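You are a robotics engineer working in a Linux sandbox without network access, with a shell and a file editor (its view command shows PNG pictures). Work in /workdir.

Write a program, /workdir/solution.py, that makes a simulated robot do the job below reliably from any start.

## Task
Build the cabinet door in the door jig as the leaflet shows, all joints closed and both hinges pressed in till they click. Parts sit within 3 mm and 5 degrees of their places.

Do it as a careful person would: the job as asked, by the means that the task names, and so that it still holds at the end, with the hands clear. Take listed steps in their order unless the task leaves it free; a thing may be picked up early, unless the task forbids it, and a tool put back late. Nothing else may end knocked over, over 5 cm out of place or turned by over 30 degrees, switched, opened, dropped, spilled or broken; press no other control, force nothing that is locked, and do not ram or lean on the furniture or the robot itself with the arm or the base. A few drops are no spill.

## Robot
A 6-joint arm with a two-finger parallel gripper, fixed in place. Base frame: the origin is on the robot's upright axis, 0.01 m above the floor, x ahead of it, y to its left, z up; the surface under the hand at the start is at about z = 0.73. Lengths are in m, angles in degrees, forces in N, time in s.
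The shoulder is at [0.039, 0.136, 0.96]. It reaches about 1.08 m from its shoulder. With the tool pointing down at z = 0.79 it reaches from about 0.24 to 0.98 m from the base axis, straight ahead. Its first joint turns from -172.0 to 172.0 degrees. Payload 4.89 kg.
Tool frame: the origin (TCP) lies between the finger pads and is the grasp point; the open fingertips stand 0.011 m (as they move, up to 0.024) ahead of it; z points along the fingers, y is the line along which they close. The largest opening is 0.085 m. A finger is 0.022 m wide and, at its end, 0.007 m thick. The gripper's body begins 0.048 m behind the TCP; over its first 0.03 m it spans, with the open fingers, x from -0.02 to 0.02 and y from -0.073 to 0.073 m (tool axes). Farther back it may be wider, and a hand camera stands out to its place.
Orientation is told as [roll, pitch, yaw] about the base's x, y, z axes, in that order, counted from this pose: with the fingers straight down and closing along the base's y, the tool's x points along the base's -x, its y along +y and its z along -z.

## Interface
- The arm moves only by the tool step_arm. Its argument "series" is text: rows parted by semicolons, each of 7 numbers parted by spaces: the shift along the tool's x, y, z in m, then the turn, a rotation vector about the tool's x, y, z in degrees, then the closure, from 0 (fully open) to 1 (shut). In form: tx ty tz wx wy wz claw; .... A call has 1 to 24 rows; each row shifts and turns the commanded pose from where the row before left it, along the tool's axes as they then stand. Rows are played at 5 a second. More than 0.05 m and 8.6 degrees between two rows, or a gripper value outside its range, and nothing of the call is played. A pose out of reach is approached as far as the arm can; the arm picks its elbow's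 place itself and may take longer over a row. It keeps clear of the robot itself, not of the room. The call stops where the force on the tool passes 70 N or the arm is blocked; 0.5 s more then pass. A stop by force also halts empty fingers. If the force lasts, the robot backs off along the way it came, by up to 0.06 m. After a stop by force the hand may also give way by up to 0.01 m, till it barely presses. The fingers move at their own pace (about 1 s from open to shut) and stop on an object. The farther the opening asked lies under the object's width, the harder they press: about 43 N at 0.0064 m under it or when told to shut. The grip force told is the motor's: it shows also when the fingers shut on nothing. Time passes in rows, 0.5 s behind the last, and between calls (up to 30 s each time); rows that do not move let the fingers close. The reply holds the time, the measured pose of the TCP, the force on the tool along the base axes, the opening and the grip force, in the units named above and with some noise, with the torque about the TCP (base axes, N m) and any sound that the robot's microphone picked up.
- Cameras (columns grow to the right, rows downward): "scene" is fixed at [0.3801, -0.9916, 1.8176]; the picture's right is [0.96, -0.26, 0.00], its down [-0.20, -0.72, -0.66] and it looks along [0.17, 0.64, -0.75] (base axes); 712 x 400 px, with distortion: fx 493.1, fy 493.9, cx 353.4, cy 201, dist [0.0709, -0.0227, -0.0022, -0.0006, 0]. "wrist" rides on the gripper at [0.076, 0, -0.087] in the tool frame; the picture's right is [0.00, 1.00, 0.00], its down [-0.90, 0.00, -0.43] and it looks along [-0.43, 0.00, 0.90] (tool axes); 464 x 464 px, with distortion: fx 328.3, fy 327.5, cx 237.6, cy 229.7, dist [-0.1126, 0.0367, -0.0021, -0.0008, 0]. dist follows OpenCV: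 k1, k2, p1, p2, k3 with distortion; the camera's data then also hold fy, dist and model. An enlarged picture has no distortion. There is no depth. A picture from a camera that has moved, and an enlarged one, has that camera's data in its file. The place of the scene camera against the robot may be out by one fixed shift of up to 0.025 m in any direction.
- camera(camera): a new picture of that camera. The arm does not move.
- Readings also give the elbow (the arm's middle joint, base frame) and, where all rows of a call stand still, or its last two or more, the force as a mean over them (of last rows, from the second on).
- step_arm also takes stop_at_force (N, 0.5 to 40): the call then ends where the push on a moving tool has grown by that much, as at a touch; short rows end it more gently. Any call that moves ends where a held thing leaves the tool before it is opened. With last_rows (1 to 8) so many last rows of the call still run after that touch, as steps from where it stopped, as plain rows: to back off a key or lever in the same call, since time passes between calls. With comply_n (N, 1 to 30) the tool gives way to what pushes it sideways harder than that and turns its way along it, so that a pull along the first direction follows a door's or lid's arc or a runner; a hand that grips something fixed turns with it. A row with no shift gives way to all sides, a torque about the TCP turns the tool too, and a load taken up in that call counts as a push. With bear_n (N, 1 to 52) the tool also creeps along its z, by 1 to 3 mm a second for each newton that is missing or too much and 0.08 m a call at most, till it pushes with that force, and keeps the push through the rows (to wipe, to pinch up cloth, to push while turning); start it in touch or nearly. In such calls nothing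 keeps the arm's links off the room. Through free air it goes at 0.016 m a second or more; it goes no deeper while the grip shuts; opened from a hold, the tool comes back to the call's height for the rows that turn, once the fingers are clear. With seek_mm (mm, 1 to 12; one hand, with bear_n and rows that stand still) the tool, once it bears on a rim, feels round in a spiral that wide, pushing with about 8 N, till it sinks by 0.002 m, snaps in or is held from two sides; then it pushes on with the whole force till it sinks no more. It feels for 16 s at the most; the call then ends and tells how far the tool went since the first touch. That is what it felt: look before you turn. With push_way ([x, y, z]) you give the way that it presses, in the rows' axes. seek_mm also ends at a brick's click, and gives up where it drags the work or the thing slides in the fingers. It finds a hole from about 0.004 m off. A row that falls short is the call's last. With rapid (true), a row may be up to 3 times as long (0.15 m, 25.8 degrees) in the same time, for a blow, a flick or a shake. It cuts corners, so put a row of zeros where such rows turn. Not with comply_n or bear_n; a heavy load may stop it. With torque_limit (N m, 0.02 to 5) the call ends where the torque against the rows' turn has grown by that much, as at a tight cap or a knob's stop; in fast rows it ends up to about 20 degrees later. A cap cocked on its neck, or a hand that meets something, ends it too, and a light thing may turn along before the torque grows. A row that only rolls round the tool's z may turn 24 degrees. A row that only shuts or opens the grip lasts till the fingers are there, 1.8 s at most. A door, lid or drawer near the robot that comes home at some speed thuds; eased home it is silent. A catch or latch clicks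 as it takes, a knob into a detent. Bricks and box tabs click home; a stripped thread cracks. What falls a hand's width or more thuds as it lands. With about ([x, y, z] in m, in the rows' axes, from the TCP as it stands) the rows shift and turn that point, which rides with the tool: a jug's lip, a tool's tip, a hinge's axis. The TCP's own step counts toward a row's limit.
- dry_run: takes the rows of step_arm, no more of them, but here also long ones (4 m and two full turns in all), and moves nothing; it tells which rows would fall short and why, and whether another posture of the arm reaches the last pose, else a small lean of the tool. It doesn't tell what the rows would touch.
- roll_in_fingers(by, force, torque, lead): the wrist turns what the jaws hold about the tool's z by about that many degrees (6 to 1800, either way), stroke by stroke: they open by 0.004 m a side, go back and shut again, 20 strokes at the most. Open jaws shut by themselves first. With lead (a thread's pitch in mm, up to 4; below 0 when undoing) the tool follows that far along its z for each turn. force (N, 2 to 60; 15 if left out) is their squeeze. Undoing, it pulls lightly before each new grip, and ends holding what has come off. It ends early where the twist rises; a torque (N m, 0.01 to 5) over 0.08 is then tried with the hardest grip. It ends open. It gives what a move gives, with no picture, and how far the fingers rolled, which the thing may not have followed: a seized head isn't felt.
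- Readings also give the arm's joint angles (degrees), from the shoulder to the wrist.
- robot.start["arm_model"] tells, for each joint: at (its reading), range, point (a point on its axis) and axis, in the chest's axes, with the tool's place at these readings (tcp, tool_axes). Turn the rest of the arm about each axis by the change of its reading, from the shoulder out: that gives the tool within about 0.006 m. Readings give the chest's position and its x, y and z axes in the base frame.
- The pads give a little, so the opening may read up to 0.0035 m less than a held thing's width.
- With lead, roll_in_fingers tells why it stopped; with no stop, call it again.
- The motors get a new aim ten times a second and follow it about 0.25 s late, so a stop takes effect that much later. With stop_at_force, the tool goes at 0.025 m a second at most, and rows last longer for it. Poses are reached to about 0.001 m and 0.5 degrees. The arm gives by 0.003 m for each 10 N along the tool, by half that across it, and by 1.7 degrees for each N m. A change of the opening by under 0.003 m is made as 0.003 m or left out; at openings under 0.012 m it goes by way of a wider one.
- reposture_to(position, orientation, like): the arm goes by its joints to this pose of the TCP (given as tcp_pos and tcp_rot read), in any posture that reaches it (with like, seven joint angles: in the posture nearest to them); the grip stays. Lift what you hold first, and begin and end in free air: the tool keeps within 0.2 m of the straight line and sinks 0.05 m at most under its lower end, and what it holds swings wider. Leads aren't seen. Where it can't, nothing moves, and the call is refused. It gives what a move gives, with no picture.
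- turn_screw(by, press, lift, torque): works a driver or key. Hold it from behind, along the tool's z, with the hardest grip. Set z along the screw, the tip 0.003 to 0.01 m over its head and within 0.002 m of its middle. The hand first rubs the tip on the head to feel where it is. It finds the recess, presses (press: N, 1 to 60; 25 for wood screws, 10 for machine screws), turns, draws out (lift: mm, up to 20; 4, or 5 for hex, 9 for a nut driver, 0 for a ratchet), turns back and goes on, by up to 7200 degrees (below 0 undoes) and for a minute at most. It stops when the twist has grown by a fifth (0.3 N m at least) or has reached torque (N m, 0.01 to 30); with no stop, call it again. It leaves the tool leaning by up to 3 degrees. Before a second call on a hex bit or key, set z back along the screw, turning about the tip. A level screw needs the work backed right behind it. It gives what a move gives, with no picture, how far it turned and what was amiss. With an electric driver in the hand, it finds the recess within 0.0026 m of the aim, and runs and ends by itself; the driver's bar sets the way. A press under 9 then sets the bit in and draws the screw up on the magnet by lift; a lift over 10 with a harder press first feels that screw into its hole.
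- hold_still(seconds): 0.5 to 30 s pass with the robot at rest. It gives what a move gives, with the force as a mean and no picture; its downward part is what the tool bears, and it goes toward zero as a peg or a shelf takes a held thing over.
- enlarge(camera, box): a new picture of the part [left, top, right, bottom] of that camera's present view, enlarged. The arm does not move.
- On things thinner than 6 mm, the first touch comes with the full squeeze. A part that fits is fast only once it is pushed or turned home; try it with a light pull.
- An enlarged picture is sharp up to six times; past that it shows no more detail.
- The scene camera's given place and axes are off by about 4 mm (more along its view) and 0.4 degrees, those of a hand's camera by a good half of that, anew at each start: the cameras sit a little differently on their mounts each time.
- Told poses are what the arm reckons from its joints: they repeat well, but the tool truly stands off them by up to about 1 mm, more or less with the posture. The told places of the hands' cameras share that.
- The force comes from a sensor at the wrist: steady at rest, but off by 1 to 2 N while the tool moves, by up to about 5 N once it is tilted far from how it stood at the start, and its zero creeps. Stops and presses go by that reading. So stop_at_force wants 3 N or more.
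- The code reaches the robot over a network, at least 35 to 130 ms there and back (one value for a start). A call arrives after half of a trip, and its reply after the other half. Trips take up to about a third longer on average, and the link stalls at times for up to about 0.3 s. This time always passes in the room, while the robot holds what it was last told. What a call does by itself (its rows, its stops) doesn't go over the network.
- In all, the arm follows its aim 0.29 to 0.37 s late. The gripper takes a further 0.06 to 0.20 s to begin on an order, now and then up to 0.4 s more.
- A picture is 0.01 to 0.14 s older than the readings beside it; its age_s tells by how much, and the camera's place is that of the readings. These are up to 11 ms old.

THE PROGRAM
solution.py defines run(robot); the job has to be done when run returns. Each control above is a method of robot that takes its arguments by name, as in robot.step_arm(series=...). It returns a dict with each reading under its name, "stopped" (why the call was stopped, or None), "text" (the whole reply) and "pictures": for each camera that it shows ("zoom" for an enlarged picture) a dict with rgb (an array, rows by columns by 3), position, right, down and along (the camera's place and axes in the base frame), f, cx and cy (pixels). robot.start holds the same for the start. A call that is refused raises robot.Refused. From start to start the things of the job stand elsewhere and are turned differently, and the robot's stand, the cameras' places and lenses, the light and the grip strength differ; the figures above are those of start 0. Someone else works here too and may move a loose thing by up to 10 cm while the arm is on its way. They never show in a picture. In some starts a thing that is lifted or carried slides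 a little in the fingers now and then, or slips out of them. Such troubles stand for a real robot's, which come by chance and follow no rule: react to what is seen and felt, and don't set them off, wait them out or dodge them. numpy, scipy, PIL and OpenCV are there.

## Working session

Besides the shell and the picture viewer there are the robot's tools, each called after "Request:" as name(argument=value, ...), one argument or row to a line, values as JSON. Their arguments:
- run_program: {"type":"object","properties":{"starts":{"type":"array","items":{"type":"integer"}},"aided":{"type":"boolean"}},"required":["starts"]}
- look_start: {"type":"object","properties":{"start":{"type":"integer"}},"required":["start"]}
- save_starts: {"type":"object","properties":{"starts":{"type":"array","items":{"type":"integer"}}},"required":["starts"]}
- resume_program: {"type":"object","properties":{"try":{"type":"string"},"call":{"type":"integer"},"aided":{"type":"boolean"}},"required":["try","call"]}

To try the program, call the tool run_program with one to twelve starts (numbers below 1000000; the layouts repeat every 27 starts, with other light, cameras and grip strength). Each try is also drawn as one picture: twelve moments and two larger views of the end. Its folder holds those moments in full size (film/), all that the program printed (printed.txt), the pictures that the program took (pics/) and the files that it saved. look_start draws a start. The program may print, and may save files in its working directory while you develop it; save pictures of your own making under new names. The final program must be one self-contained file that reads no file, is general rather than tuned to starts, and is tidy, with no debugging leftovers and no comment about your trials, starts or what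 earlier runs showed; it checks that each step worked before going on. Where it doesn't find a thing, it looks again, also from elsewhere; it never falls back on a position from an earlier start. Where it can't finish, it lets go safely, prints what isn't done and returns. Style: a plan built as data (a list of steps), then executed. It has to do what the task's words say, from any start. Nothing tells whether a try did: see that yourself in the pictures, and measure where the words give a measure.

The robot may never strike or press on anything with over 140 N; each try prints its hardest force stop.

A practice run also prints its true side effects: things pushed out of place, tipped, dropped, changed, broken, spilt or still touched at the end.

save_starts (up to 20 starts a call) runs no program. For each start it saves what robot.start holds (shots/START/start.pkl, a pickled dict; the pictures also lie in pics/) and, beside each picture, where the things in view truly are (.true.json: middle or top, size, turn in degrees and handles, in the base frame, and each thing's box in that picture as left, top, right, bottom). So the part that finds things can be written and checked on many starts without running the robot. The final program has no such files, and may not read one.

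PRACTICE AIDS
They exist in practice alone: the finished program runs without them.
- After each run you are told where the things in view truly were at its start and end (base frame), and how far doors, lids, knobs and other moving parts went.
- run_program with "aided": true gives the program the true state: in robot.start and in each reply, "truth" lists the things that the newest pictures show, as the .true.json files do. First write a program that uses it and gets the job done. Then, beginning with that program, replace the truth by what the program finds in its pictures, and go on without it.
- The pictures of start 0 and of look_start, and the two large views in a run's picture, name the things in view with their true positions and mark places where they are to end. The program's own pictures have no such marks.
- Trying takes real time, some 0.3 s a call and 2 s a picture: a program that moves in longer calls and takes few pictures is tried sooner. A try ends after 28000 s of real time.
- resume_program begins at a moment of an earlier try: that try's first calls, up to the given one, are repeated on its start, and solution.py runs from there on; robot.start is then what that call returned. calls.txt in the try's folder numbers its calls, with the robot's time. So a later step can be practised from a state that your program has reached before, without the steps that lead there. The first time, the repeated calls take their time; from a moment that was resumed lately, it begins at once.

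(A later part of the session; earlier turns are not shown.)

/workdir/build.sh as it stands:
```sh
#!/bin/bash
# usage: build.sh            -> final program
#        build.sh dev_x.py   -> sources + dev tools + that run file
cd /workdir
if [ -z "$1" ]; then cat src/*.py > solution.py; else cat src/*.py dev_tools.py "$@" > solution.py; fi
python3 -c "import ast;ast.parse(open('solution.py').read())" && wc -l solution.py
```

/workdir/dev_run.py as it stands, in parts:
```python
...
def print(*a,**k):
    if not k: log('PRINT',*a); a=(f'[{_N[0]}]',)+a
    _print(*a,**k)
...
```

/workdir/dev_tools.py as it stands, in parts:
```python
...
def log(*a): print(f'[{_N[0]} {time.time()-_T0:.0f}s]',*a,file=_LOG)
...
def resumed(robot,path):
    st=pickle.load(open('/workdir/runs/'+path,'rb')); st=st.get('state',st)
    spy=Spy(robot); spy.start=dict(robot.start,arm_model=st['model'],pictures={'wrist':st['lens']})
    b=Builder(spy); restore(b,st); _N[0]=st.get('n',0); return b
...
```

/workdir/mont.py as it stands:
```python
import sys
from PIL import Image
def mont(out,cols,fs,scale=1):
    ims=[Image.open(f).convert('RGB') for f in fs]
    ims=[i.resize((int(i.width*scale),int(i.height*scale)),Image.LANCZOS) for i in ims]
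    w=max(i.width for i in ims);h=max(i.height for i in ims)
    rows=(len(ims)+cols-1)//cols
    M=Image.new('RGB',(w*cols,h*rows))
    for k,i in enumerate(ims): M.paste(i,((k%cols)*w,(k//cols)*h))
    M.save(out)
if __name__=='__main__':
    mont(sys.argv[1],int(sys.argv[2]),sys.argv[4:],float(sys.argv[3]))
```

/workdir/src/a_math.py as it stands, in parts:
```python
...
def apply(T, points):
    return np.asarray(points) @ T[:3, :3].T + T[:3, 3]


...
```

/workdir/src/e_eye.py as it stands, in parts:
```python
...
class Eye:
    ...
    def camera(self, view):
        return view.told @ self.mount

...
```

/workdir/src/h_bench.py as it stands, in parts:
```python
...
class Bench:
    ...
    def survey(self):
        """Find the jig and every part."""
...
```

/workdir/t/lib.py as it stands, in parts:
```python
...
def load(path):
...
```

```bash
cd /workdir; grep -v "   fit \|   sway\|  vs " runs/021_start9/log.txt | cut -c1-210 | sed -n 1,150p
```

```text
[0 0s] STEP find the jig and the parts t=0
[50 114s]   survey None [2.6, -0.3, -2.0] [-0.09, 0.31, -0.55] 0.7302 [709.2, -130.2, 742.2] [0.01, 0.01, -90.63] cpu 51
[50 114s] checkpoint 50 fit the plain stile
[50 114s] STEP fit the plain stile t=95
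[50 114s]   next_move plain stile seat=True cost 0.0 grip [30.0, 0.0, 27.3] [0.0, 180.0, 0.0] open 37 cpu 0
[54 120s]   refresh plain stile [601.2, -87.9, 755.5] [0.43, -0.21, -89.46] [0.2, 1.1, -0.5] cpu 0
[54 120s]   next_move plain stile seat=True cost 0.0 grip [30.0, 0.0, 27.3] [0.0, 180.0, 0.0] open 37 cpu 0
[60 128s]   take gap 18.8/19.0 cpu 0
[66 135s]    held plain stile [0.3, 0.1, 0.1] [-0.03, -0.1, 0.08] 0.91
[73 143s]    held plain stile [0.0, 0.0, -0.0] [0.05, -0.08, 0.02] 0.92
[73 143s]   line_up goal [-0.3, -0.1, -0.2] [-0.03, -0.01, 0.05] at [-0.1, -0.4, 32.5] [-0.07, -0.22, 0.16] cpu 1
[74 147s]    ! stopped in row 16: the force on the tool changed by as much as was asked; the commanded pose now lies on the row's line, as far along as the tool got [0.0, -0.2, -1.4] 0.0188
[74 147s]   feed False [709.1, -159.9, 795.2] [-127.78, -126.67, 0.11] F [ 0.  -0.2 -1.4] T [0.1  0.04 0.05] cpu 0
[75 148s]   lower True [0.1, 0.3, 25.6] [-0.07, -0.12, 0.16] [0.4, 0.4, -1.7] cpu 1
[80 154s]    true plain stile [0.7, 0.8, 25.8] -91.0 0
[80 154s]   inspect plain stile (np.float64(0.9417288089940965), np.float64(0.9417288089940965)) None cpu 0
[80 154s] checkpoint 80 fit the center rail
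[80 154s] STEP fit the center rail t=137
[80 155s]   next_move center rail seat=True cost 0.0 grip [0.0, -17.1, 16.3] [-100.84, -100.84, -41.77] open 58 cpu 0
[86 161s]   refresh center rail [574.3, 437.5, 739.5] [-57.0, -85.78, 86.01] [-0.7, 0.5, -0.5] cpu 0
[86 161s]   next_move center rail seat=True cost 0.0 grip [0.0, -17.1, 16.3] [-100.84, -100.84, -41.77] open 58 cpu 0
[92 169s]   take gap 40.1/40.0 cpu 0
[98 180s]    held center rail [0.5, 4.9, -1.7] [1.26, -0.38, -0.14] 0.95
[105 188s]    held center rail [-0.1, 0.3, 0.1] [0.24, 0.08, -0.01] 0.95
[111 194s]    held center rail [-0.0, 0.0, -0.0] [-0.0, 0.03, -0.0] 0.96
[118 202s]    held center rail [0.1, -0.0, 0.0] [-0.0, -0.08, -0.03] 0.95
[118 202s]   line_up goal [0.3, 0.1, 0.3] [-0.05, 0.03, 0.06] at [0.9, -0.0, 26.6] [0.05, 0.0, 0.03] cpu 3
[119 206s]   feed True [687.7, -130.4, 882.7] [167.11, -0.99, 66.84] F [ 1.3 -0.4  7.1] T [0.09 0.31 0.14] cpu 0
[120 207s]   lower True [0.6, 0.0, 121.9] [0.25, -0.14, 0.09] [0.7, 1.2, 7.5] cpu 3
[127 217s]    true center rail [0.7, 0.8, 122.8] 90.0 0
[127 217s]   inspect center rail (np.float64(0.774734423001234), np.float64(0.774734423001234)) None cpu 1
[127 217s] checkpoint 127 fit the left rail
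[127 217s] STEP fit the left rail t=201
[127 217s]   next_move end rail seat=True cost 0.0 grip [0.0, -16.0, 15.2] [-100.84, 100.84, 41.77] open 68 cpu 0
[134 225s]   refresh end rail [864.6, 133.0, 739.2] [-88.81, -16.48, 16.15] [-0.4, 1.0, -0.8] cpu 1
[134 225s]   next_move end rail seat=True cost 0.0 grip [0.0, -16.0, 15.2] [-100.84, 100.84, 41.77] open 68 cpu 0
[141 237s]   take gap 50.0/50.0 cpu 0
[148 249s]    held end rail [-0.0, 0.7, -0.1] [-0.68, -0.15, 0.22] 0.93
[157 260s]    held end rail [-0.1, 0.6, 0.3] [-0.96, -0.13, -0.17] 0.94
[164 269s]    held end rail [0.0, -0.2, -0.1] [0.35, 0.05, 0.33] 0.96
[164 269s]   line_up goal [-0.0, -0.7, 0.2] [0.02, -0.01, 0.08] at [0.0, -0.8, 26.4] [0.24, 0.04, 0.43] cpu 2
[165 274s]    ! stopped in row 15: the force on the tool changed by as much as was asked; the commanded pose now lies on the row's line, as far along as the tool got [2.7, -1.9, 1.4] 0.05
[165 274s]   feed False [693.1, 40.1, 879.5] [0.81, 133.3, -0.35] F [ 2.7 -1.9  1.4] T [0.06 0.29 0.13] cpu 0
[166 276s]   lower True [-170.4, -0.8, 122.5] [0.34, -0.03, 0.45] [1.8, 2.5, 1.3] cpu 2
[172 282s]    true end rail [-169.3, 0.9, 122.8] -91.0 180
[172 282s]   inspect left rail (np.float64(0.9029445975020306), np.float64(0.9029445975020306)) None cpu 0
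[172 282s] checkpoint 172 fit the right rail
[172 282s] STEP fit the right rail t=266
[172 282s]   next_move end rail seat=True cost 0.0 grip [-22.0, 0.0, 17.2] [0.0, 135.0, 0.0] open 37 cpu 0
[178 288s]   refresh end rail [510.6, 281.9, 755.2] [-67.09, 70.59, 66.9] [-0.4, -0.1, -0.8] cpu 0
[178 288s]   next_move end rail seat=True cost 0.0 grip [-22.0, 0.0, 17.2] [0.0, 135.0, 0.0] open 37 cpu 0
[184 296s]   take gap 18.8/19.0 cpu 0
[191 307s]    held end rail [-0.0, 0.1, 0.2] [-0.09, 0.4, 0.12] 0.93
[199 316s]    held end rail [0.3, -0.1, -0.0] [0.04, 0.31, -0.18] 0.97
[199 316s]   line_up goal [-0.1, -0.6, 0.4] [0.01, -0.05, -0.04] at [0.5, -0.7, 27.8] [-0.05, 0.31, -0.08] cpu 2
[200 321s]    ! stopped in row 15: the force on the tool changed by as much as was asked; the commanded pose now lies on the row's line, as far along as the tool got [0.8, -0.3, 0.4] 0.0188
[200 321s]   feed False [707.8, -321.8, 882.4] [-100.04, 101.1, 41.75] F [ 0.8 -0.3  0.4] T [0.05 0.11 0.08] cpu 0
[201 322s]   lower True [169.2, 0.7, 122.6] [-0.33, -0.08, 179.92] [-0.0, 0.9, 0.4] cpu 2
[207 329s]    true end rail [169.7, 0.6, 122.8] 89.0 180
[207 329s]    true end rail [-169.3, 0.9, 122.8] -91.0 180
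[207 329s]   inspect right rail (np.float64(0.9027289286678609), np.float64(0.9027289286678609)) None cpu 0
[207 329s] checkpoint 207 fit the left slat 1
[207 329s] STEP fit the left slat 1 t=315
[207 330s]   next_move slat seat=True cost 0.5 grip [0.0, 0.0, 31.0] [0.0, 180.0, 0.0] open 24 cpu 0
[213 336s]   refresh slat [755.0, -511.3, 760.6] [0.11, -0.08, 89.59] [-0.0, 1.7, 0.6] cpu 0
[213 336s]   next_move slat seat=True cost 0.5 grip [0.0, 0.0, 31.0] [0.0, 180.0, 0.0] open 24 cpu 0
[220 346s]   take gap 6.1/6.0 cpu 0
[227 358s]    held slat [0.7, 0.3, 0.8] [0.15, -3.26, 0.18] 0.83
[235 366s]    held slat [0.8, 0.3, 5.0] [0.07, -2.74, 0.14] 0.88
[242 374s]    held slat [0.5, 0.2, 1.5] [0.21, -2.04, 0.17] 0.89
[251 384s]    held slat [0.1, -0.0, 0.9] [-0.17, -0.17, -0.01] 0.85
[259 393s]    held slat [0.1, -0.1, -0.6] [-0.19, -0.18, -0.03] 0.87
[262 399s]   line_up goal [-0.3, -0.1, -0.1] [-0.02, -0.01, -0.05] at [-0.5, -0.4, 179.9] [-0.15, 0.04, -0.03] cpu 5
[263 401s]    ! stopped in row 6: the force on the tool changed by as much as was asked; the commanded pose now lies on the row's line, as far along as the tool got [0.4, 0.0, 0.6] 0.0061
[263 401s]   feed False [709.4, -49.5, 1001.0] [-124.02, -121.47, -9.33] F [0.4 0.  0.6] T [0.07 0.07 0.03] cpu 0
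[265 404s]   lower False [-83.0, -0.2, 240.0] [-0.15, 0.04, -0.03] [-0.1, 0.3, -1.0] cpu 5
[271 408s]    held slat [0.4, 0.1, 1.6] [0.17, -1.87, 0.09] 0.85
[278 415s]    held slat [0.8, -0.5, 2.3] [-0.21, -2.19, -0.43] 0.88
[285 421s]    held slat [0.5, 0.0, 2.6] [0.02, -2.59, 0.05] 0.87
[292 428s]    held slat [0.7, 0.2, 9.9] [0.09, -11.94, 0.21] 0.85
[300 436s]    held slat [1.2, 0.1, -1.2] [0.19, 1.54, 0.06] 0.80
[301 439s]   line_up goal [-0.4, 0.5, 0.0] [0.03, 0.01, -0.07] at [-0.9, 0.4, 179.9] [0.04, 0.18, 0.06] cpu 5
[302 441s]    ! stopped in row 8: the force on the tool changed by as much as was asked; the commanded pose now lies on the row's line, as far along as the tool got [0.4, 0.0, -0.3] 0.0061
[302 441s]   feed False [710.0, -49.0, 981.7] [-114.12, -111.89, -25.76] F [ 0.4  0.  -0.3] T [0.03 0.07 0.04] cpu 0
[304 444s]   lower False [-83.2, 0.5, 240.5] [0.04, 0.08, 0.06] [-0.4, -0.1, -1.4] cpu 5
[310 448s]    held slat [-0.0, 0.3, 6.3] [0.16, -4.99, 0.21] 0.85
[317 455s]    held slat [-0.4, -0.3, -5.6] [-0.27, 2.9, -0.14] 0.85
[324 462s]    held slat [-1.1, -0.0, 2.4] [-0.15, -2.38, 0.01] 0.80
[331 470s]    held slat [0.8, 0.1, 1.7] [-0.21, -0.64, 0.13] 0.83
[338 477s]    held slat [1.4, 0.1, -0.7] [0.25, 1.55, -0.01] 0.73
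[339 480s]   line_up goal [-0.3, -1.0, -0.1] [0.03, -0.0, -0.08] at [-0.2, -1.5, 179.6] [-0.04, 0.02, -0.09] cpu 5
[340 482s]    ! stopped in row 8: the force on the tool changed by as much as was asked; the commanded pose now lies on the row's line, as far along as the tool got [0.2, 0.5, -0.4] 0.0061
[340 482s]   feed False [708.2, -48.9, 977.9] [-112.4, -109.45, -29.01] F [ 0.2  0.5 -0.4] T [-0.03  0.05  0.02] cpu 0
[342 485s]   lower False [-82.5, -1.5, 240.0] [-0.13, 0.03, -0.14] [-0.1, 0.4, -0.9] cpu 5
[348 489s]    held slat [-1.9, -0.2, -6.1] [0.13, 4.85, -0.27] 0.78
[356 499s]    held slat [-1.0, -0.1, 2.1] [-0.28, -2.43, 0.06] 0.81
[363 505s]    held slat [1.7, 0.0, 0.8] [-0.11, -1.09, 0.08] 0.76
[370 513s]    held slat [-0.3, 0.1, 5.1] [-0.11, -3.62, 0.16] 0.79
[378 522s]    held slat [0.2, -0.1, -4.5] [-0.02, 3.03, -0.15] 0.78
[380 526s]   line_up goal [-0.4, 1.9, -0.2] [0.04, -0.02, -0.06] at [-0.3, 1.7, 179.4] [0.08, 0.06, -0.09] cpu 5
[381 529s]    ! stopped in row 9: the force on the tool changed by as much as was asked; the commanded pose now lies on the row's line, as far along as the tool got [0.6, 0.0, -0.5] 0.0061
[381 529s]   feed False [711.7, -49.3, 977.5] [-112.8, -110.46, -28.9] F [ 0.6  0.  -0.5] T [0.02 0.09 0.05] cpu 0
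[383 531s]   lower False [-82.7, 2.2, 241.0] [0.08, 0.06, -0.09] [-0.1, 0.2, -1.4] cpu 5
[389 536s]    held slat [1.8, 0.1, 3.7] [-0.18, -0.52, 0.16] 0.78
[396 543s]    held slat [-0.3, 0.1, -0.1] [0.01, -1.08, 0.1] 0.78
[396 543s]   line_up goal [1.6, 0.1, 0.0] [0.01, -0.01, -0.02] at [1.6, -0.1, 180.1] [0.09, -0.94, 0.18] cpu 2
[397 547s]    ! stopped in row 9: the force on the tool changed by as much as was asked; the commanded pose now lies on the row's line, as far along as the tool got [0.7, 0.2, -0.8] 0.0061
[397 547s]   feed False [709.2, -49.6, 975.4] [-112.45, -110.2, -29.62] F [ 0.7  0.2 -0.8] T [0.03 0.09 0.06] cpu 0
[399 549s]   lower False [-81.0, 0.0, 240.0] [0.09, -1.04, 0.18] [0.1, 0.5, -0.8] cpu 2
[405 553s]    held slat [0.5, -0.0, 0.5] [-0.06, 0.1, -0.02] 0.77
[411 560s]    held slat [-1.3, -0.2, -4.2] [-0.21, 3.87, -0.09] 0.79
[418 566s]    held slat [0.4, 0.1, 1.1] [0.1, -0.32, 0.03] 0.78
[418 567s]   line_up goal [-2.3, 0.4, -0.1] [0.04, -0.04, -0.1] at [-2.7, 0.0, 180.7] [-0.01, -0.59, -0.05] cpu 3
[419 570s]    ! stopped in row 8: the force on the tool changed by as much as was asked; the commanded pose now lies on the row's line, as far along as the tool got [-0.1, -0.4, -0.4] 0.0061
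[419 570s]   feed False [710.2, -46.0, 979.4] [-114.26, -111.77, -27.34] F [-0.1 -0.4 -0.4] T [0.05 0.   0.  ] cpu 0
[421 572s]   lower False [-85.5, 0.2, 242.2] [-0.01, -0.09, -0.05] [0.1, 0.7, -1.1] cpu 3
[427 575s]    held slat [0.5, 0.0, 1.0] [0.11, -0.65, 0.01] 0.79
[436 586s]    held slat [0.5, 0.1, 1.7] [0.29, -0.94, 0.02] 0.81
[445 598s]    held slat [-0.5, 0.0, -1.3] [0.16, 0.07, 0.01] 0.76
[453 607s]    held slat [-0.4, -0.1, -1.3] [0.01, 0.85, -0.06] 0.77
[461 615s]    held slat [0.2, -0.1, 0.3] [-0.12, 0.21, -0.05] 0.79
[461 615s]   line_up goal [-0.2, -2.8, -0.1] [0.01, -0.03, -0.06] at [-0.6, -2.3, 180.0] [-0.35, 0.25, -0.0] cpu 4
[462 619s]    ! stopped in row 9: the force on the tool changed by as much as was asked; the commanded pose now lies on the row's line, as far along as the tool got [0.1, -0.2, -0.7] 0.0061
[462 619s]   feed False [707.0, -47.1, 976.7] [-113.54, -110.89, -27.18] F [ 0.1 -0.2 -0.7] T [0.04 0.02 0.02] cpu 0
[464 621s]   lower False [-83.0, -2.5, 241.6] [-0.35, 0.25, -0.0] [-0.2, 0.3, -0.8] cpu 5
[470 625s]    held slat [0.5, -0.0, 0.8] [-0.24, 0.7, 0.06] 0.77
[480 637s]    held slat [0.1, 0.0, 0.3] [-0.02, -0.53, 0.04] 0.77
[480 638s]   line_up goal [-0.3, 3.5, 0.1] [0.05, -0.06, -0.03] at [0.1, 2.8, 180.0] [0.54, -0.48, 0.0] cpu 2
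[481 642s]    ! stopped in row 13: the force on the tool changed by as much as was asked; the commanded pose now lies on the row's line, as far along as the tool got [0.7, 0.0, 0.0] 0.0061
[481 642s]   feed False [712.9, -47.7, 961.4] [-114.35, -112.07, -27.63] F [0.7 0.  0. ] T [-0.01  0.09  0.05] cpu 0
[483 645s]   lower False [-82.3, 3.3, 240.7] [0.54, -0.48, 0.0] [-0.0, 0.3, -1.0] cpu 2
[483 700s] PRINT fit the left slat 1: there is no free way for the arm
[491 734s]    held slat [0.2, 0.0, -0.2] [0.1, 0.35, -0.01] 0.74
[499 743s]    held slat [-0.9, 0.1, 4.5] [-0.14, -5.16, 0.17] 0.81
[506 751s]    held slat [0.3, -0.0, -4.7] [0.04, 3.85, -0.04] 0.84
[514 760s]    held slat [0.0, -0.0, -0.2] [0.14, 0.81, -0.08] 0.77
[514 760s]   line_up goal [-0.5, 0.1, -0.2] [0.03, -0.0, -0.04] at [0.1, 0.0, 180.1] [0.24, 0.67, -0.03] cpu 4
[515 764s]    ! stopped in row 9: the force on the tool changed by as much as was asked; the commanded pose now lies on the row's line, as far along as the tool got [0.8, 0.1, -0.9] 0.0061
[515 764s]   feed False [709.8, -47.0, 975.2] [-113.58, -110.94, -28.34] F [ 0.8  0.1 -0.9] T [0.04 0.12 0.07] cpu 0
[517 766s]   lower False [-82.4, 0.1, 240.0] [0.24, 0.67, -0.13] [0.1, 0.5, -0.7] cpu 4
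[523 770s]    held slat [0.4, 0.1, 0.6] [-0.13, -0.64, 0.09] 0.78
[532 780s]    held slat [-0.1, -0.1, -2.0] [-0.17, -3.59, -0.16] 0.80
[539 789s]    held slat [-1.1, -0.1, -3.4] [-0.07, 2.15, -0.05] 0.83
[547 798s]    held slat [0.5, 0.1, 2.2] [0.05, -2.14, 0.07] 0.77
[554 805s]    held slat [-0.3, -0.0, -1.4] [-0.02, 2.38, -0.05] 0.81
[556 809s]    ! stopped in row 6: the held thing left the tool; the commanded pose is now the measured one [-0.1, 0.1, -0.1] 0.0
[556 809s]   line_up goal [-0.3, 0.1, -0.1] [0.03, -0.02, -0.05] at [0.1, 0.5, 179.5] [0.01, -0.19, 0.01] cpu 4
[557 813s]   feed True [710.1, -48.0, 918.4] [-112.81, -110.52, -29.28] F [ 0.2 -0.4  0.1] T [0.05 0.03 0.04] cpu 0
[558 814s] PRINT fit the left slat 1: the slat slipped out of the fingers
[570 831s]   next_move slat seat=True cost 0.5 grip [0.0, 0.0, 31.0] [0.0, 180.0, 0.0] open 24 cpu 0
```

View /workdir/runs/021_start9/film.png

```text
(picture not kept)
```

```bash
cd /workdir && ls runs/021_start9/v2[2-4]*.jpg; python3 mont.py t/a.png 3 0.65 runs/021_start9/v22[2-7].jpg
```

```text
runs/021_start9/v223.jpg
runs/021_start9/v224.jpg
runs/021_start9/v225.jpg
runs/021_start9/v226.jpg
runs/021_start9/v227.jpg
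runs/021_start9/v230.jpg
runs/021_start9/v231.jpg
runs/021_start9/v232.jpg
runs/021_start9/v233.jpg
runs/021_start9/v234.jpg
runs/021_start9/v235.jpg
runs/021_start9/v237.jpg
runs/021_start9/v238.jpg
runs/021_start9/v239.jpg
runs/021_start9/v240.jpg
runs/021_start9/v241.jpg
runs/021_start9/v242.jpg
runs/021_start9/v246.jpg
runs/021_start9/v247.jpg
runs/021_start9/v248.jpg
runs/021_start9/v249.jpg
```

View /workdir/t/a.png

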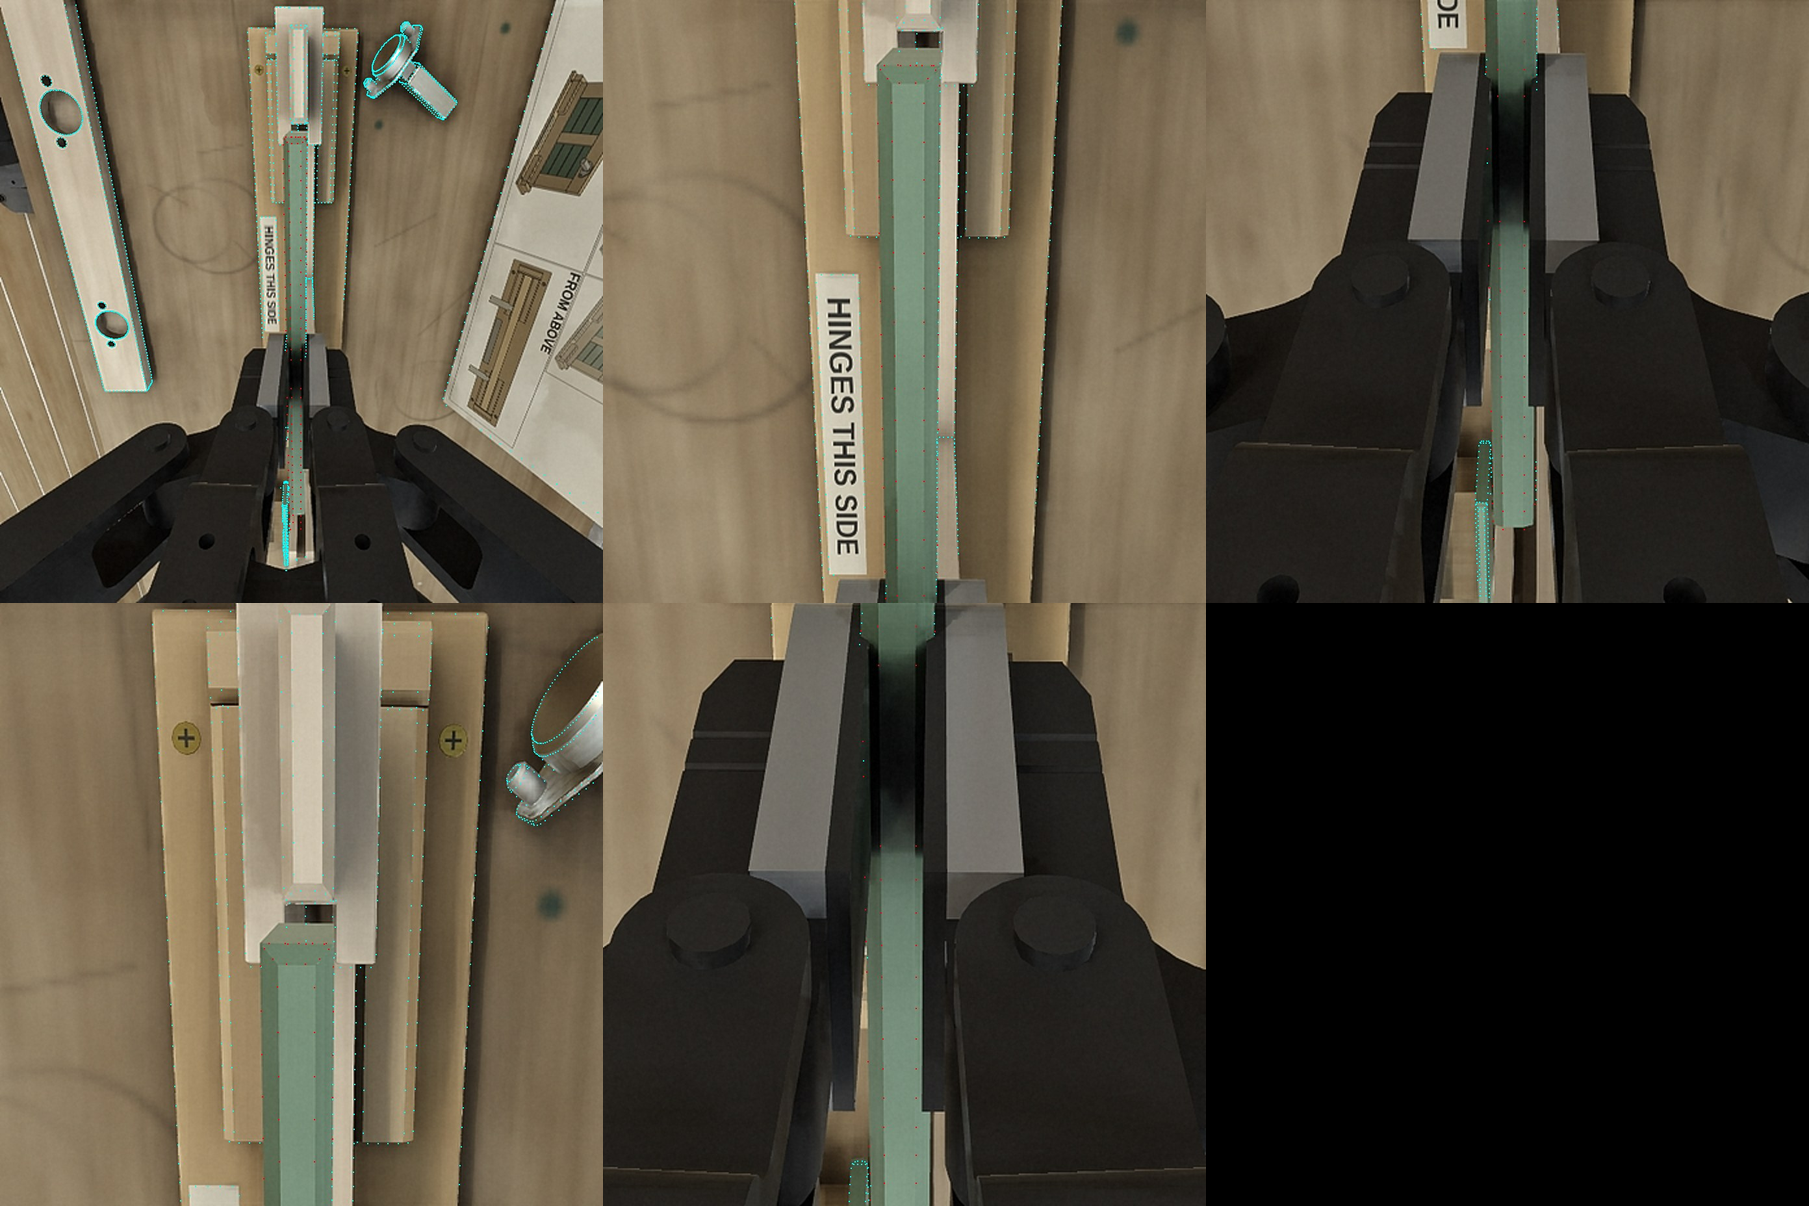

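```bash
cd /workdir && grep -v "   fit \|   sway\|  vs \|changed by as much\|checkpoint\|next_move" runs/021_start9/log.txt | cut -c1-170 | awk -F'[][ ]' '$2>=558' | awk -F'[][ ]' '!($2>720 && $2<945)' | head -120
```

```text
[558 814s] PRINT fit the left slat 1: the slat slipped out of the fingers
[576 838s]   refresh slat [719.2, -509.5, 761.2] [-0.15, -0.27, 89.62] [0.2, 1.5, 1.2] cpu 0
[583 850s]   take gap 6.1/6.0 cpu 0
[590 862s]    held slat [0.6, 0.3, 3.9] [0.36, -3.38, 0.19] 0.84
[597 868s]    held slat [-0.0, 0.1, 0.2] [0.21, -0.03, 0.02] 0.87
[597 869s]   line_up goal [-0.3, 0.2, -0.2] [-0.04, -0.1, -0.1] at [-0.5, 0.3, 179.7] [0.15, 0.08, -0.17] cpu 2
[599 880s]   feed True [709.6, -48.8, 877.7] [-126.66, -124.27, -3.54] F [ 0.3 -1.2  0. ] T [0.02 0.   0.04] cpu 0
[600 882s]   lower True [-83.1, -0.2, 108.6] [0.15, 0.08, -0.17] [0.9, 0.4, 0.0] cpu 2
[606 888s]    true door slat [-81.3, 0.9, 61.8] 89.0 0
[606 888s]   inspect left slat 1 (np.float64(0.6016110787496882), np.float64(0.6016110787496882)) None cpu 0
[606 888s] STEP fit the left slat 2 t=684
[612 894s]   refresh slat [683.2, -505.7, 761.1] [0.12, -0.71, 89.6] [0.2, 1.3, 1.1] cpu 0
[619 905s]   take gap 6.1/6.0 cpu 0
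[626 918s]    held slat [-0.5, 0.1, -0.0] [0.18, 0.35, -0.15] 0.82
[633 926s]    held slat [0.0, 0.3, -0.0] [0.81, -0.01, 0.01] 0.84
[641 935s]    held slat [-0.0, 0.5, 0.1] [1.7, 0.05, 0.0] 0.81
[648 943s]    held slat [0.1, -0.9, -0.2] [-2.78, -0.13, 0.03] 0.79
[648 943s]   line_up goal [-0.6, 0.1, -0.0] [-0.09, -0.01, -0.2] at [-0.7, -0.4, 140.0] [-2.54, -0.14, -0.17] cpu 4
[650 956s]   feed True [711.7, -47.4, 886.1] [-127.14, -125.14, 3.28] F [0.2 0.  0.1] T [-0.01  0.02  0.03] cpu 0
[651 958s]   lower True [-82.7, 0.1, 112.8] [-2.54, -0.14, -0.17] [-0.4, 0.6, -0.0] cpu 4
[657 964s]    true door slat [-81.3, -0.1, 101.8] 89.0 0
[657 964s]    true door slat [-81.3, 0.9, 61.8] 89.0 0
[657 964s]   inspect left slat 2 (np.float64(0.562340627202493), np.float64(0.562340627202493)) None cpu 0
[657 964s] STEP fit the left slat 3 t=756
[663 971s]   refresh slat [647.2, -509.6, 761.2] [0.13, -0.81, 89.59] [0.2, 1.4, 1.2] cpu 0
[670 982s]   take gap 6.1/6.0 cpu 0
[677 995s]    held slat [0.7, 0.4, 4.5] [0.19, -3.79, 0.36] 0.81
[684 1001s]    held slat [-0.0, 0.0, -1.2] [0.29, 0.05, -0.01] 0.87
[693 1012s]    held slat [0.6, 0.2, -1.6] [-0.13, -1.84, 0.13] 0.86
[701 1020s]    held slat [0.1, 0.1, -0.2] [0.28, -0.27, 0.0] 0.87
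[701 1021s]   line_up goal [-0.3, 0.3, 0.0] [-0.01, -0.05, -0.2] at [-0.5, 0.7, 101.1] [0.37, -0.07, -0.07] cpu 4
[703 1031s]   feed False [710.7, -49.3, 926.6] [-125.62, -123.22, -6.36] F [ 0.4 -0.1  0.3] T [-0.06  0.06  0.01] cpu 0
[705 1038s]   lower False [-82.9, 0.3, 239.9] [0.37, -0.07, -0.07] [-0.2, 0.6, -0.9] cpu 4
[711 1042s]    held slat [0.3, 0.0, 1.8] [-0.26, -0.99, 0.04] 0.87
[720 1052s]    held slat [1.2, 0.1, 3.0] [0.05, -3.97, 0.16] 0.86
[945 1315s]   feed False [713.6, -50.5, 961.1] [-110.77, -107.48, -31.25] F [ 0.6 -0.1 -0.7] T [0.04 0.06 0.05] cpu 0
[947 1319s]   lower False [-83.3, 3.6, 241.2] [-0.44, -0.35, -0.29] [-0.6, 0.6, -1.1] cpu 3
[950 1330s]    held slat [6.5, 0.0, 9.6] [1.15, -1.86, -0.84] 0.83
[952 1335s]   feed False [649.1, -517.0, 795.9] [105.43, -108.81, 37.84] F [-0.6 -0.3  4.2] T [ 0.1  -0.04 -0.03] cpu 0
[954 1340s]   put_down [647.4, -510.3, 760.7] [-0.14, -0.46, 89.6] cpu 1
[954 1340s] PRINT fit the left slat 3: the left slat 3 would not go in
[962 1348s] PRINT fit the left slat 3: the slat is not where it was
[979 1381s]   refresh slat [626.1, -523.1, 760.9] [3.65, -3.74, -92.25] [0.1, 0.9, -0.1] cpu 0
[985 1391s]   take gap 6.1/6.0 cpu 0
[991 1400s]    held slat [0.3, 0.1, -4.9] [-0.04, 0.45, 0.11] 0.83
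[999 1410s]    held slat [0.0, 0.0, -0.0] [0.1, -0.02, 0.01] 0.86
[999 1411s]   line_up goal [-0.6, -0.2, 0.0] [0.05, 0.0, -0.42] at [-0.5, -0.5, 100.4] [0.33, 0.15, -0.27] cpu 2
[1001 1420s]   feed False [709.9, -46.1, 919.5] [128.08, 125.87, 0.22] F [0.1 0.4 0.9] T [-0.05  0.    0.  ] cpu 0
[1002 1422s]   lower True [-83.4, 0.0, 141.6] [0.33, 0.15, -0.27] [-0.4, -0.2, 0.6] cpu 2
[1008 1430s]    true door slat [-82.3, 0.9, 140.8] -91.0 0
[1008 1430s]    true door slat [-81.3, -0.1, 101.8] 89.0 0
[1008 1430s]    true door slat [-81.3, 0.9, 61.8] 89.0 0
[1008 1430s]   inspect left slat 3 (np.float64(0.6089492996004746), np.float64(0.6089492996004746)) None cpu 0
[1008 1430s] STEP fit the left slat 4 t=1093
[1014 1438s]   refresh slat [591.8, -517.6, 761.4] [0.42, 0.07, -92.4] [0.8, 1.4, 1.4] cpu 0
[1020 1446s]   take gap 6.1/6.0 cpu 0
[1021 1450s]    ! heard: thud | stopped in row 12: the held thing left the tool; the commanded pose is now the measured one [-0.5, 0.3, 0.2] 0.0
[1021 1450s] PRINT fit the left slat 4: the arm was stopped on its way (stopped in row 12: the held thing left the tool; the commanded pose is now the measured one)
[1022 1451s] PRINT fit the left slat 4: the slat slipped out of the fingers
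[1040 1475s]   refresh slat [555.3, -515.7, 760.9] [0.47, 0.45, 87.75] [0.3, 0.3, 0.9] cpu 0
[1046 1484s]   take gap 6.1/6.0 cpu 0
[1053 1498s]    held slat [-0.4, 0.5, -0.3] [1.44, -0.04, 0.39] 0.81
[1059 1505s]    held slat [-0.0, 0.6, 0.0] [1.88, 0.04, 0.01] 0.82
[1066 1513s]    held slat [0.1, -0.8, -0.1] [-2.38, -0.1, 0.01] 0.80
[1072 1519s]    held slat [-0.0, 0.8, 0.1] [2.27, 0.08, 0.0] 0.82
[1072 1519s]   line_up goal [-0.8, 0.0, -0.4] [0.02, -0.0, -0.29] at [-0.4, 0.2, 61.6] [2.17, -0.03, -0.66] cpu 4
[1073 1523s]   feed False [709.6, -48.0, 986.9] [-128.31, -125.21, 1.54] F [-0.5  0.4  0.3] T [-0.06 -0.09  0.01] cpu 0
[1075 1526s]   lower False [-82.9, 0.6, 240.8] [2.17, -0.03, -0.66] [0.2, -0.3, -0.1] cpu 4
[1080 1530s]    held slat [0.1, 0.0, 0.0] [0.02, -0.42, 0.02] 0.82
[1086 1537s]    held slat [0.0, -0.6, 0.0] [-1.69, -0.03, -0.0] 0.77
[1086 1537s]   line_up goal [-0.5, -0.3, -0.3] [-0.03, -0.0, -0.36] at [-0.3, -0.3, 61.1] [-1.8, 0.04, -0.14] cpu 2
[1087 1541s]   feed False [710.9, -48.1, 987.1] [-126.37, -124.41, 3.58] F [-0.4  0.3  0.5] T [-0.07 -0.08  0.01] cpu 0
[1089 1544s]   lower False [-82.9, -0.4, 240.0] [-1.8, 0.04, -0.14] [-0.5, -1.1, -0.9] cpu 2
[1094 1548s]    held slat [-0.0, -0.5, 0.1] [-1.64, 0.11, -0.01] 0.81
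[1094 1548s]   line_up goal [-0.3, -2.0, -0.2] [0.01, -0.02, -0.48] at [-0.4, -0.9, 60.8] [-3.44, 0.15, -0.16] cpu 1
[1095 1552s]   feed False [710.8, -48.2, 986.9] [-126.37, -124.41, 3.58] F [-0.4  0.5  0.7] T [-0.1  -0.1   0.02] cpu 0
[1097 1555s]   lower False [-83.1, -1.1, 240.3] [-3.44, 0.15, -0.16] [-0.7, -0.2, -0.3] cpu 1
[1102 1559s]    held slat [-0.0, -0.2, 0.1] [-0.49, 0.03, 0.01] 0.76
[1109 1567s]    held slat [-0.0, 0.0, 0.0] [0.14, 0.02, -0.0] 0.86
[1109 1567s]   line_up goal [-0.8, 1.5, -0.0] [-0.03, -0.02, -0.13] at [-0.4, 1.5, 61.6] [0.11, -0.21, -0.57] cpu 2
[1110 1574s]   feed False [711.6, -47.6, 953.9] [128.51, 125.63, 0.44] F [-0.7  0.3  1.3] T [ 0.03 -0.1   0.01] cpu 0
[1111 1576s]   lower True [-83.4, 1.5, 181.1] [0.11, -0.11, -0.57] [-0.5, -0.7, 1.3] cpu 2
[1117 1583s]    true door slat [-82.3, 0.9, 180.8] 89.0 0
[1117 1583s]    true door slat [-82.3, 0.9, 140.8] -91.0 0
[1117 1583s]    true door slat [-81.3, -0.1, 101.8] 89.0 0
[1117 1583s]    true door slat [-81.3, 0.9, 61.8] 89.0 0
[1117 1583s]   inspect left slat 4 (np.float64(0.8639997958356912), np.float64(0.8639997958356912)) None cpu 0
[1117 1583s] STEP fit the right slat 1 t=1224
[1123 1591s]   refresh slat [599.1, -385.0, 734.0] [-69.24, -69.27, 69.46] [0.1, 1.0, -0.0] cpu 0
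[1129 1599s]    ! stopped in row 1: the held thing left the tool; the commanded pose is now the measured one [-0.4, 0.2, 0.0] 0.0
[1131 1601s] PRINT fit the right slat 1: the fingers missed the slat
[1139 1610s]   refresh slat [595.6, -385.4, 734.2] [-68.62, -69.43, 69.75] [-0.4, 0.6, 0.2] cpu 0
[1144 1617s]    ! stopped in row 1: the held thing left the tool; the commanded pose is now the measured one [-0.3, 0.0, -0.1] 0.0
[1146 1619s] PRINT fit the right slat 1: the fingers missed the slat
[1154 1627s] PRINT fit the right slat 1: the slat is not where it was
[1171 1647s]   refresh slat [580.0, -388.7, 734.0] [-65.85, -74.59, 73.89] [0.0, 0.3, -0.0] cpu 0
[1176 1653s]    ! stopped in row 1: the held thing left the tool; the commanded pose is now the measured one [-0.3, 0.4, 0.0] 0.0
[1178 1654s] PRINT fit the right slat 1: the fingers missed the slat
[1186 1662s]   refresh slat [589.6, -391.6, 733.9] [-73.83, -68.82, 66.19] [-1.4, 1.4, -0.1] cpu 0
[1192 1670s]   refresh slat [598.2, -28.9, 740.2] [-90.19, -7.93, -0.0] [-0.8, 0.1, 0.2] cpu 0
[1199 1680s] PRINT fit the right slat 1: the fingers missed the slat
[1207 1688s] PRINT fit the right slat 1: the slat is not where it was
[1224 1711s]   refresh slat [602.8, -44.6, 740.6] [-89.94, -13.26, 5.37] [-0.2, 1.4, 0.6] cpu 0
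[1230 1719s]   take gap 39.1/39.5 cpu 0
[1237 1730s]    held slat [-0.5, -3.3, -0.2] [0.02, 0.39, 2.72] 0.75
[1245 1739s]    held slat [0.0, 0.4, -0.1] [-0.03, -0.0, -0.31] 0.75
[1254 1750s]    held slat [0.0, -0.0, 0.0] [0.03, 0.0, 0.03] 0.74
[1254 1750s]   line_up goal [0.2, 0.1, 0.4] [0.01, 0.03, 0.27] at [0.8, -0.1, 180.3] [0.38, 0.02, 0.36] cpu 3
[1255 1754s]   feed False [690.0, -212.5, 956.2] [69.95, 67.08, 67.3] F [ 3.  -1.   0.9] T [-0.04  0.09  0.08] cpu 0
[1257 1758s]   lower False [82.8, 0.5, 240.7] [0.38, 0.02, 0.36] [1.6, 3.1, 0.6] cpu 3
[1262 1762s]    held slat [0.0, 0.2, -0.1] [0.74, 0.05, -0.25] 0.76
[1269 1770s]    held slat [-0.0, 0.1, -0.0] [-0.51, 0.0, 0.02] 0.75
[1269 1770s]   line_up goal [0.1, 0.2, -0.0] [0.01, 0.04, 0.23] at [0.5, -0.4, 180.1] [-0.09, 0.1, 0.22] cpu 2
[1270 1774s]   feed False [688.9, -212.9, 956.0] [70.66, 67.41, 67.05] F [ 4.  -1.   2.1] T [0.03 0.1  0.09] cpu 0
[1272 1777s]   lower False [83.3, -0.4, 241.3] [-0.49, 0.02, 0.12] [1.5, 3.0, 1.0] cpu 2
[1277 1781s]    held slat [-0.1, -0.2, 0.0] [-0.05, 0.16, 0.14] 0.76
[1285 1790s]    held slat [0.1, 0.3, -0.1] [0.08, -0.06, -0.26] 0.76
[1285 1790s]   line_up goal [-0.1, -1.4, 0.2] [0.04, 0.03, 0.31] at [-0.0, -1.1, 180.1] [0.23, -0.01, -0.09] cpu 2
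[1286 1794s]   feed False [688.1, -212.9, 956.4] [70.12, 67.24, 66.86] F [ 3.4 -1.2  1.6] T [0.01 0.1  0.1 ] cpu 0
[1288 1797s]   lower False [83.5, -0.7, 240.2] [0.23, -0.01, -0.09] [1.1, 2.9, 0.8] cpu 2
```

```bash
cd /workdir && sed -n '1015,1023p' runs/021_start9/calls.txt | cut -c1-400; python3 -c "
import pickle
d=pickle.load(open('runs/021_start9/survey.pkl','rb'))
for k,v in list(d['truth'].items())[:3]: print(v)
"; du -sh runs/021_start9; df -h /workdir | tail -1
```

```text
1015 1104.2 s step_arm
1016 1104.3 s enlarge
1017 1105.2 s step_arm
1018 1108.0 s step_arm
1019 1109.7 s step_arm
1020 1111.8 s step_arm
1021 1114.8 s step_arm
1022 1116.3 s step_arm
1023 1117.5 s step_arm
{'name': 'plain stile', 'centre': [0.601, -0.089, 0.756], 'size': [0.39, 0.019, 0.05], 'yaw': -90.0, 'tilt': 0, 'foot_top_z': [0.731, 0.781]}
{'name': 'end rail', 'centre': [0.511, 0.282, 0.756], 'size': [0.05, 0.019, 0.188], 'yaw': 18.0, 'tilt': 90, 'foot_top_z': [0.731, 0.781]}
{'name': 'end rail', 'centre': [0.865, 0.132, 0.74], 'size': [0.05, 0.019, 0.188], 'yaw': 21.0, 'tilt': 90, 'foot_top_z': [0.731, 0.75]}
303M	runs/021_start9
/dev/vda        252G  2.4G   79G   3% /
```

```bash
cd /workdir
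cat > dev_x.py <<'E'
def run(robot):
    b=resumed(robot,open('/workdir/resume.txt').read().strip())
    p=robot.camera(camera='scene')['pictures']['scene']; log({k:v for k,v in p.items() if k!='rgb'},p['rgb'].shape)
    A=np.c_[p['right'],p['down'],p['along']]; l=(apply(b.arm.at,(0,0,0.04))-p['position']-0.03*Z)@A
    u=p['f']*l[:2]/l[2]+(p['cx'],p['cy'])
    for w,h in ((60,34),(50,50),(30,60)):
        z=robot.enlarge(camera='scene',box=[int(v) for v in (u[0]-w,u[1]-h,u[0]+w,u[1]+h)])['pictures']['zoom']; log({k:v for k,v in z.items() if k!='rgb'},z['rgb'].shape)
E
./build.sh dev_x.py; echo 021_start9/ck80.pkl > resume.txt; for i in 0 1 2 3 4 5 6 7 8 9 10 11; do python3 -c "
import json;j=json.load(open('shots/$i/pics/000_scene.json'));print(j['position'],j['along'],j['f'])"; done
```

```text
1906 solution.py
[0.3801, -0.9916, 1.8176] [0.1748, 0.6404, -0.7478] 493.1
[0.3809, 0.5313, 1.6818] [0.271, -0.438, -0.8572] 326.8
[0.4374, -0.7147, 1.6758] [0.2824, 0.4299, -0.8576] 397.8
[0.0383, -0.8624, 1.8093] [0.4944, 0.5495, -0.6735] 526.1
[0.3567, -0.8638, 1.9129] [0.3229, 0.4865, -0.8118] 526.1
[0.498, -0.7586, 1.4932] [0.2777, 0.6513, -0.7062] 363.8
[0.4355, 0.4781, 1.5602] [0.2372, -0.614, -0.7528] 345.7
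[0.1955, 0.5935, 1.5601] [0.4789, -0.5538, -0.6812] 416.3
[0.3819, 0.5627, 1.7008] [0.2921, -0.5392, -0.7899] 386.2
[0.1823, 0.6134, 1.5475] [0.3801, -0.5638, -0.7333] 341.6
[0.4057, -0.727, 1.5345] [0.3454, 0.5604, -0.7527] 411.9
[0.1303, -0.4705, 1.598] [0.5321, 0.3985, -0.747] 458.8
```

Request:
resume_program(
  try="021_start9",
  call=118,
)

```text
start 9: the program ran to its end; ended at 183 s after 4 calls; force stops 0; side effects: cd rail is still touched; picture: runs/022_start9/film.png
truly, at the start (base frame, m): plain stile middle [0.601, -0.089, 0.756], turned -90.0 degrees; end rail middle [0.511, 0.282, 0.756], turned 18.0 degrees; end rail middle [0.865, 0.132, 0.74], turned 21.0 degrees; center rail middle [0.575, 0.437, 0.74], turned -67.0 degrees; door slat middle [0.503, -0.507, 0.76], turned -90.0 degrees; door slat middle [0.539, -0.508, 0.76], turned -90.0 degrees; door slat middle [0.575, -0.51, 0.76], turned -90.0 degrees; door slat middle [0.611, -0.508, 0.76], turned -90.0 degrees; door slat middle [0.647, -0.511, 0.76], turned -90.0 degrees; door slat middle [0.683, -0.507, 0.76], turned -90.0 degrees; door slat middle [0.719, -0.511, 0.76], turned -90.0 degrees; door slat middle [0.755, -0.513, 0.76], turned -90.0 degrees; hinge stile middle [0.5, -0.078, 0.74], turned -91.0 degrees; cup hinge middle [0.809, 0.049, 0.741], turned 55.0 degrees; cup hinge middle [0.654, 0.373, 0.741], turned -81.0 degrees; slat block middle [0.629, -0.509, 0.742], turned -90.0 degrees
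truly, at the end (base frame, m): plain stile middle [0.71, -0.131, 0.768], turned -91.0 degrees; end rail middle [0.511, 0.282, 0.756], turned 18.0 degrees; end rail middle [0.865, 0.132, 0.74], turned 21.0 degrees; center rail middle [0.709, -0.131, 0.892], turned 89.0 degrees; door slat middle [0.503, -0.507, 0.76], turned -90.0 degrees; door slat middle [0.611, -0.508, 0.76], turned -90.0 degrees; door slat middle [0.683, -0.507, 0.76], turned -90.0 degrees; door slat middle [0.719, -0.511, 0.76], turned -90.0 degrees; hinge stile middle [0.5, -0.078, 0.74], turned -91.0 degrees; cup hinge middle [0.809, 0.049, 0.741], turned 55.0 degrees; cup hinge middle [0.654, 0.373, 0.741], turned -81.0 degrees; door leaflet middle [0.997, -0.101, 0.863], turned -95.0 degrees; rail block middle [0.663, 0.169, 0.747], turned -90.0 degrees; slat block middle [0.629, -0.509, 0.742], turned -90.0 degrees
```

Request:
resume_program(
  try="021_start9",
  call=227,
)

```text
start 9: the program ran to its end; ended at 349 s after 4 calls; force stops 0; side effects: cd slat is still touched; picture: runs/023_start9/film.png
truly, at the start (base frame, m): plain stile middle [0.601, -0.089, 0.756], turned -90.0 degrees; end rail middle [0.511, 0.282, 0.756], turned 18.0 degrees; end rail middle [0.865, 0.132, 0.74], turned 21.0 degrees; center rail middle [0.575, 0.437, 0.74], turned -67.0 degrees; door slat middle [0.503, -0.507, 0.76], turned -90.0 degrees; door slat middle [0.539, -0.508, 0.76], turned -90.0 degrees; door slat middle [0.575, -0.51, 0.76], turned -90.0 degrees; door slat middle [0.611, -0.508, 0.76], turned -90.0 degrees; door slat middle [0.647, -0.511, 0.76], turned -90.0 degrees; door slat middle [0.683, -0.507, 0.76], turned -90.0 degrees; door slat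 middle [0.719, -0.511, 0.76], turned -90.0 degrees; door slat middle [0.755, -0.513, 0.76], turned -90.0 degrees; hinge stile middle [0.5, -0.078, 0.74], turned -91.0 degrees; cup hinge middle [0.809, 0.049, 0.741], turned 55.0 degrees; cup hinge middle [0.654, 0.373, 0.741], turned -81.0 degrees; slat block middle [0.629, -0.509, 0.742], turned -90.0 degrees
truly, at the end (base frame, m): plain stile middle [0.71, -0.131, 0.768], turned -91.0 degrees; end rail middle [0.708, -0.3, 0.865], turned 89.0 degrees; end rail middle [0.712, 0.039, 0.865], turned -91.0 degrees; center rail middle [0.71, -0.131, 0.865], turned 90.0 degrees; door slat middle [0.503, -0.507, 0.76], turned -90.0 degrees; door slat middle [0.539, -0.508, 0.76], turned -90.0 degrees; door slat middle [0.575, -0.51, 0.76], turned -90.0 degrees; door slat middle [0.611, -0.508, 0.76], turned -90.0 degrees; door slat middle [0.647, -0.511, 0.76], turned -90.0 degrees; door slat middle [0.683, -0.507, 0.76], turned -90.0 degrees; door slat middle [0.719, -0.511, 0.76], turned -90.0 degrees; door slat middle [0.711, -0.048, 1.003], turned 89.0 degrees; hinge stile middle [0.5, -0.078, 0.74], turned -91.0 degrees; cup hinge middle [0.809, 0.049, 0.741], turned 55.0 degrees; cup hinge middle [0.654, 0.373, 0.741], turned -81.0 degrees; door leaflet middle [0.997, -0.101, 0.863], turned -95.0 degrees
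```

```bash
cd /workdir && cut -c1-330 runs/022_start9/log.txt; python3 mont.py t/a.png 2 1.0 $(ls runs/022_start9/pics/*zoom.png | tail -2 | head -1) $(ls runs/023_start9/pics/*zoom.png | tail -2 | head -1)
```

```text
[80 111s] {'position': array([0.1823, 0.6134, 1.5475]), 'right': array([-0.8292, -0.559 ,  0.    ]), 'down': array([-0.4099,  0.608 , -0.6799]), 'along': array([ 0.3801, -0.5638, -0.7333]), 'f': 341.6, 'cx': 353.4, 'cy': 201.0, 'fy': 342.2, 'dist': array([ 0.0709, -0.0227, -0.0022, -0.0006,  0.    ]), 'model': 'radial', 'age_s':
[80 112s] {'position': array([0.1823, 0.6134, 1.5475]), 'right': array([-0.8292, -0.559 ,  0.    ]), 'down': array([-0.4099,  0.608 , -0.6799]), 'along': array([ 0.3801, -0.5638, -0.7333]), 'f': 2017.5, 'cx': 405.0, 'cy': 550.2, 'age_s': 0.115} (398, 712, 3)
[80 112s] {'position': array([0.1823, 0.6134, 1.5475]), 'right': array([-0.8292, -0.559 ,  0.    ]), 'down': array([-0.4099,  0.608 , -0.6799]), 'along': array([ 0.3801, -0.5638, -0.7333]), 'f': 1373.6, 'cx': 389.5, 'cy': 437.5, 'age_s': 0.071} (398, 712, 3)
[80 113s] {'position': array([0.1823, 0.6134, 1.5475]), 'right': array([-0.8292, -0.559 ,  0.    ]), 'down': array([-0.4099,  0.608 , -0.6799]), 'along': array([ 0.3801, -0.5638, -0.7333]), 'f': 1146.1, 'cx': 384.0, 'cy': 397.6, 'age_s': 0.074} (398, 712, 3)
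```

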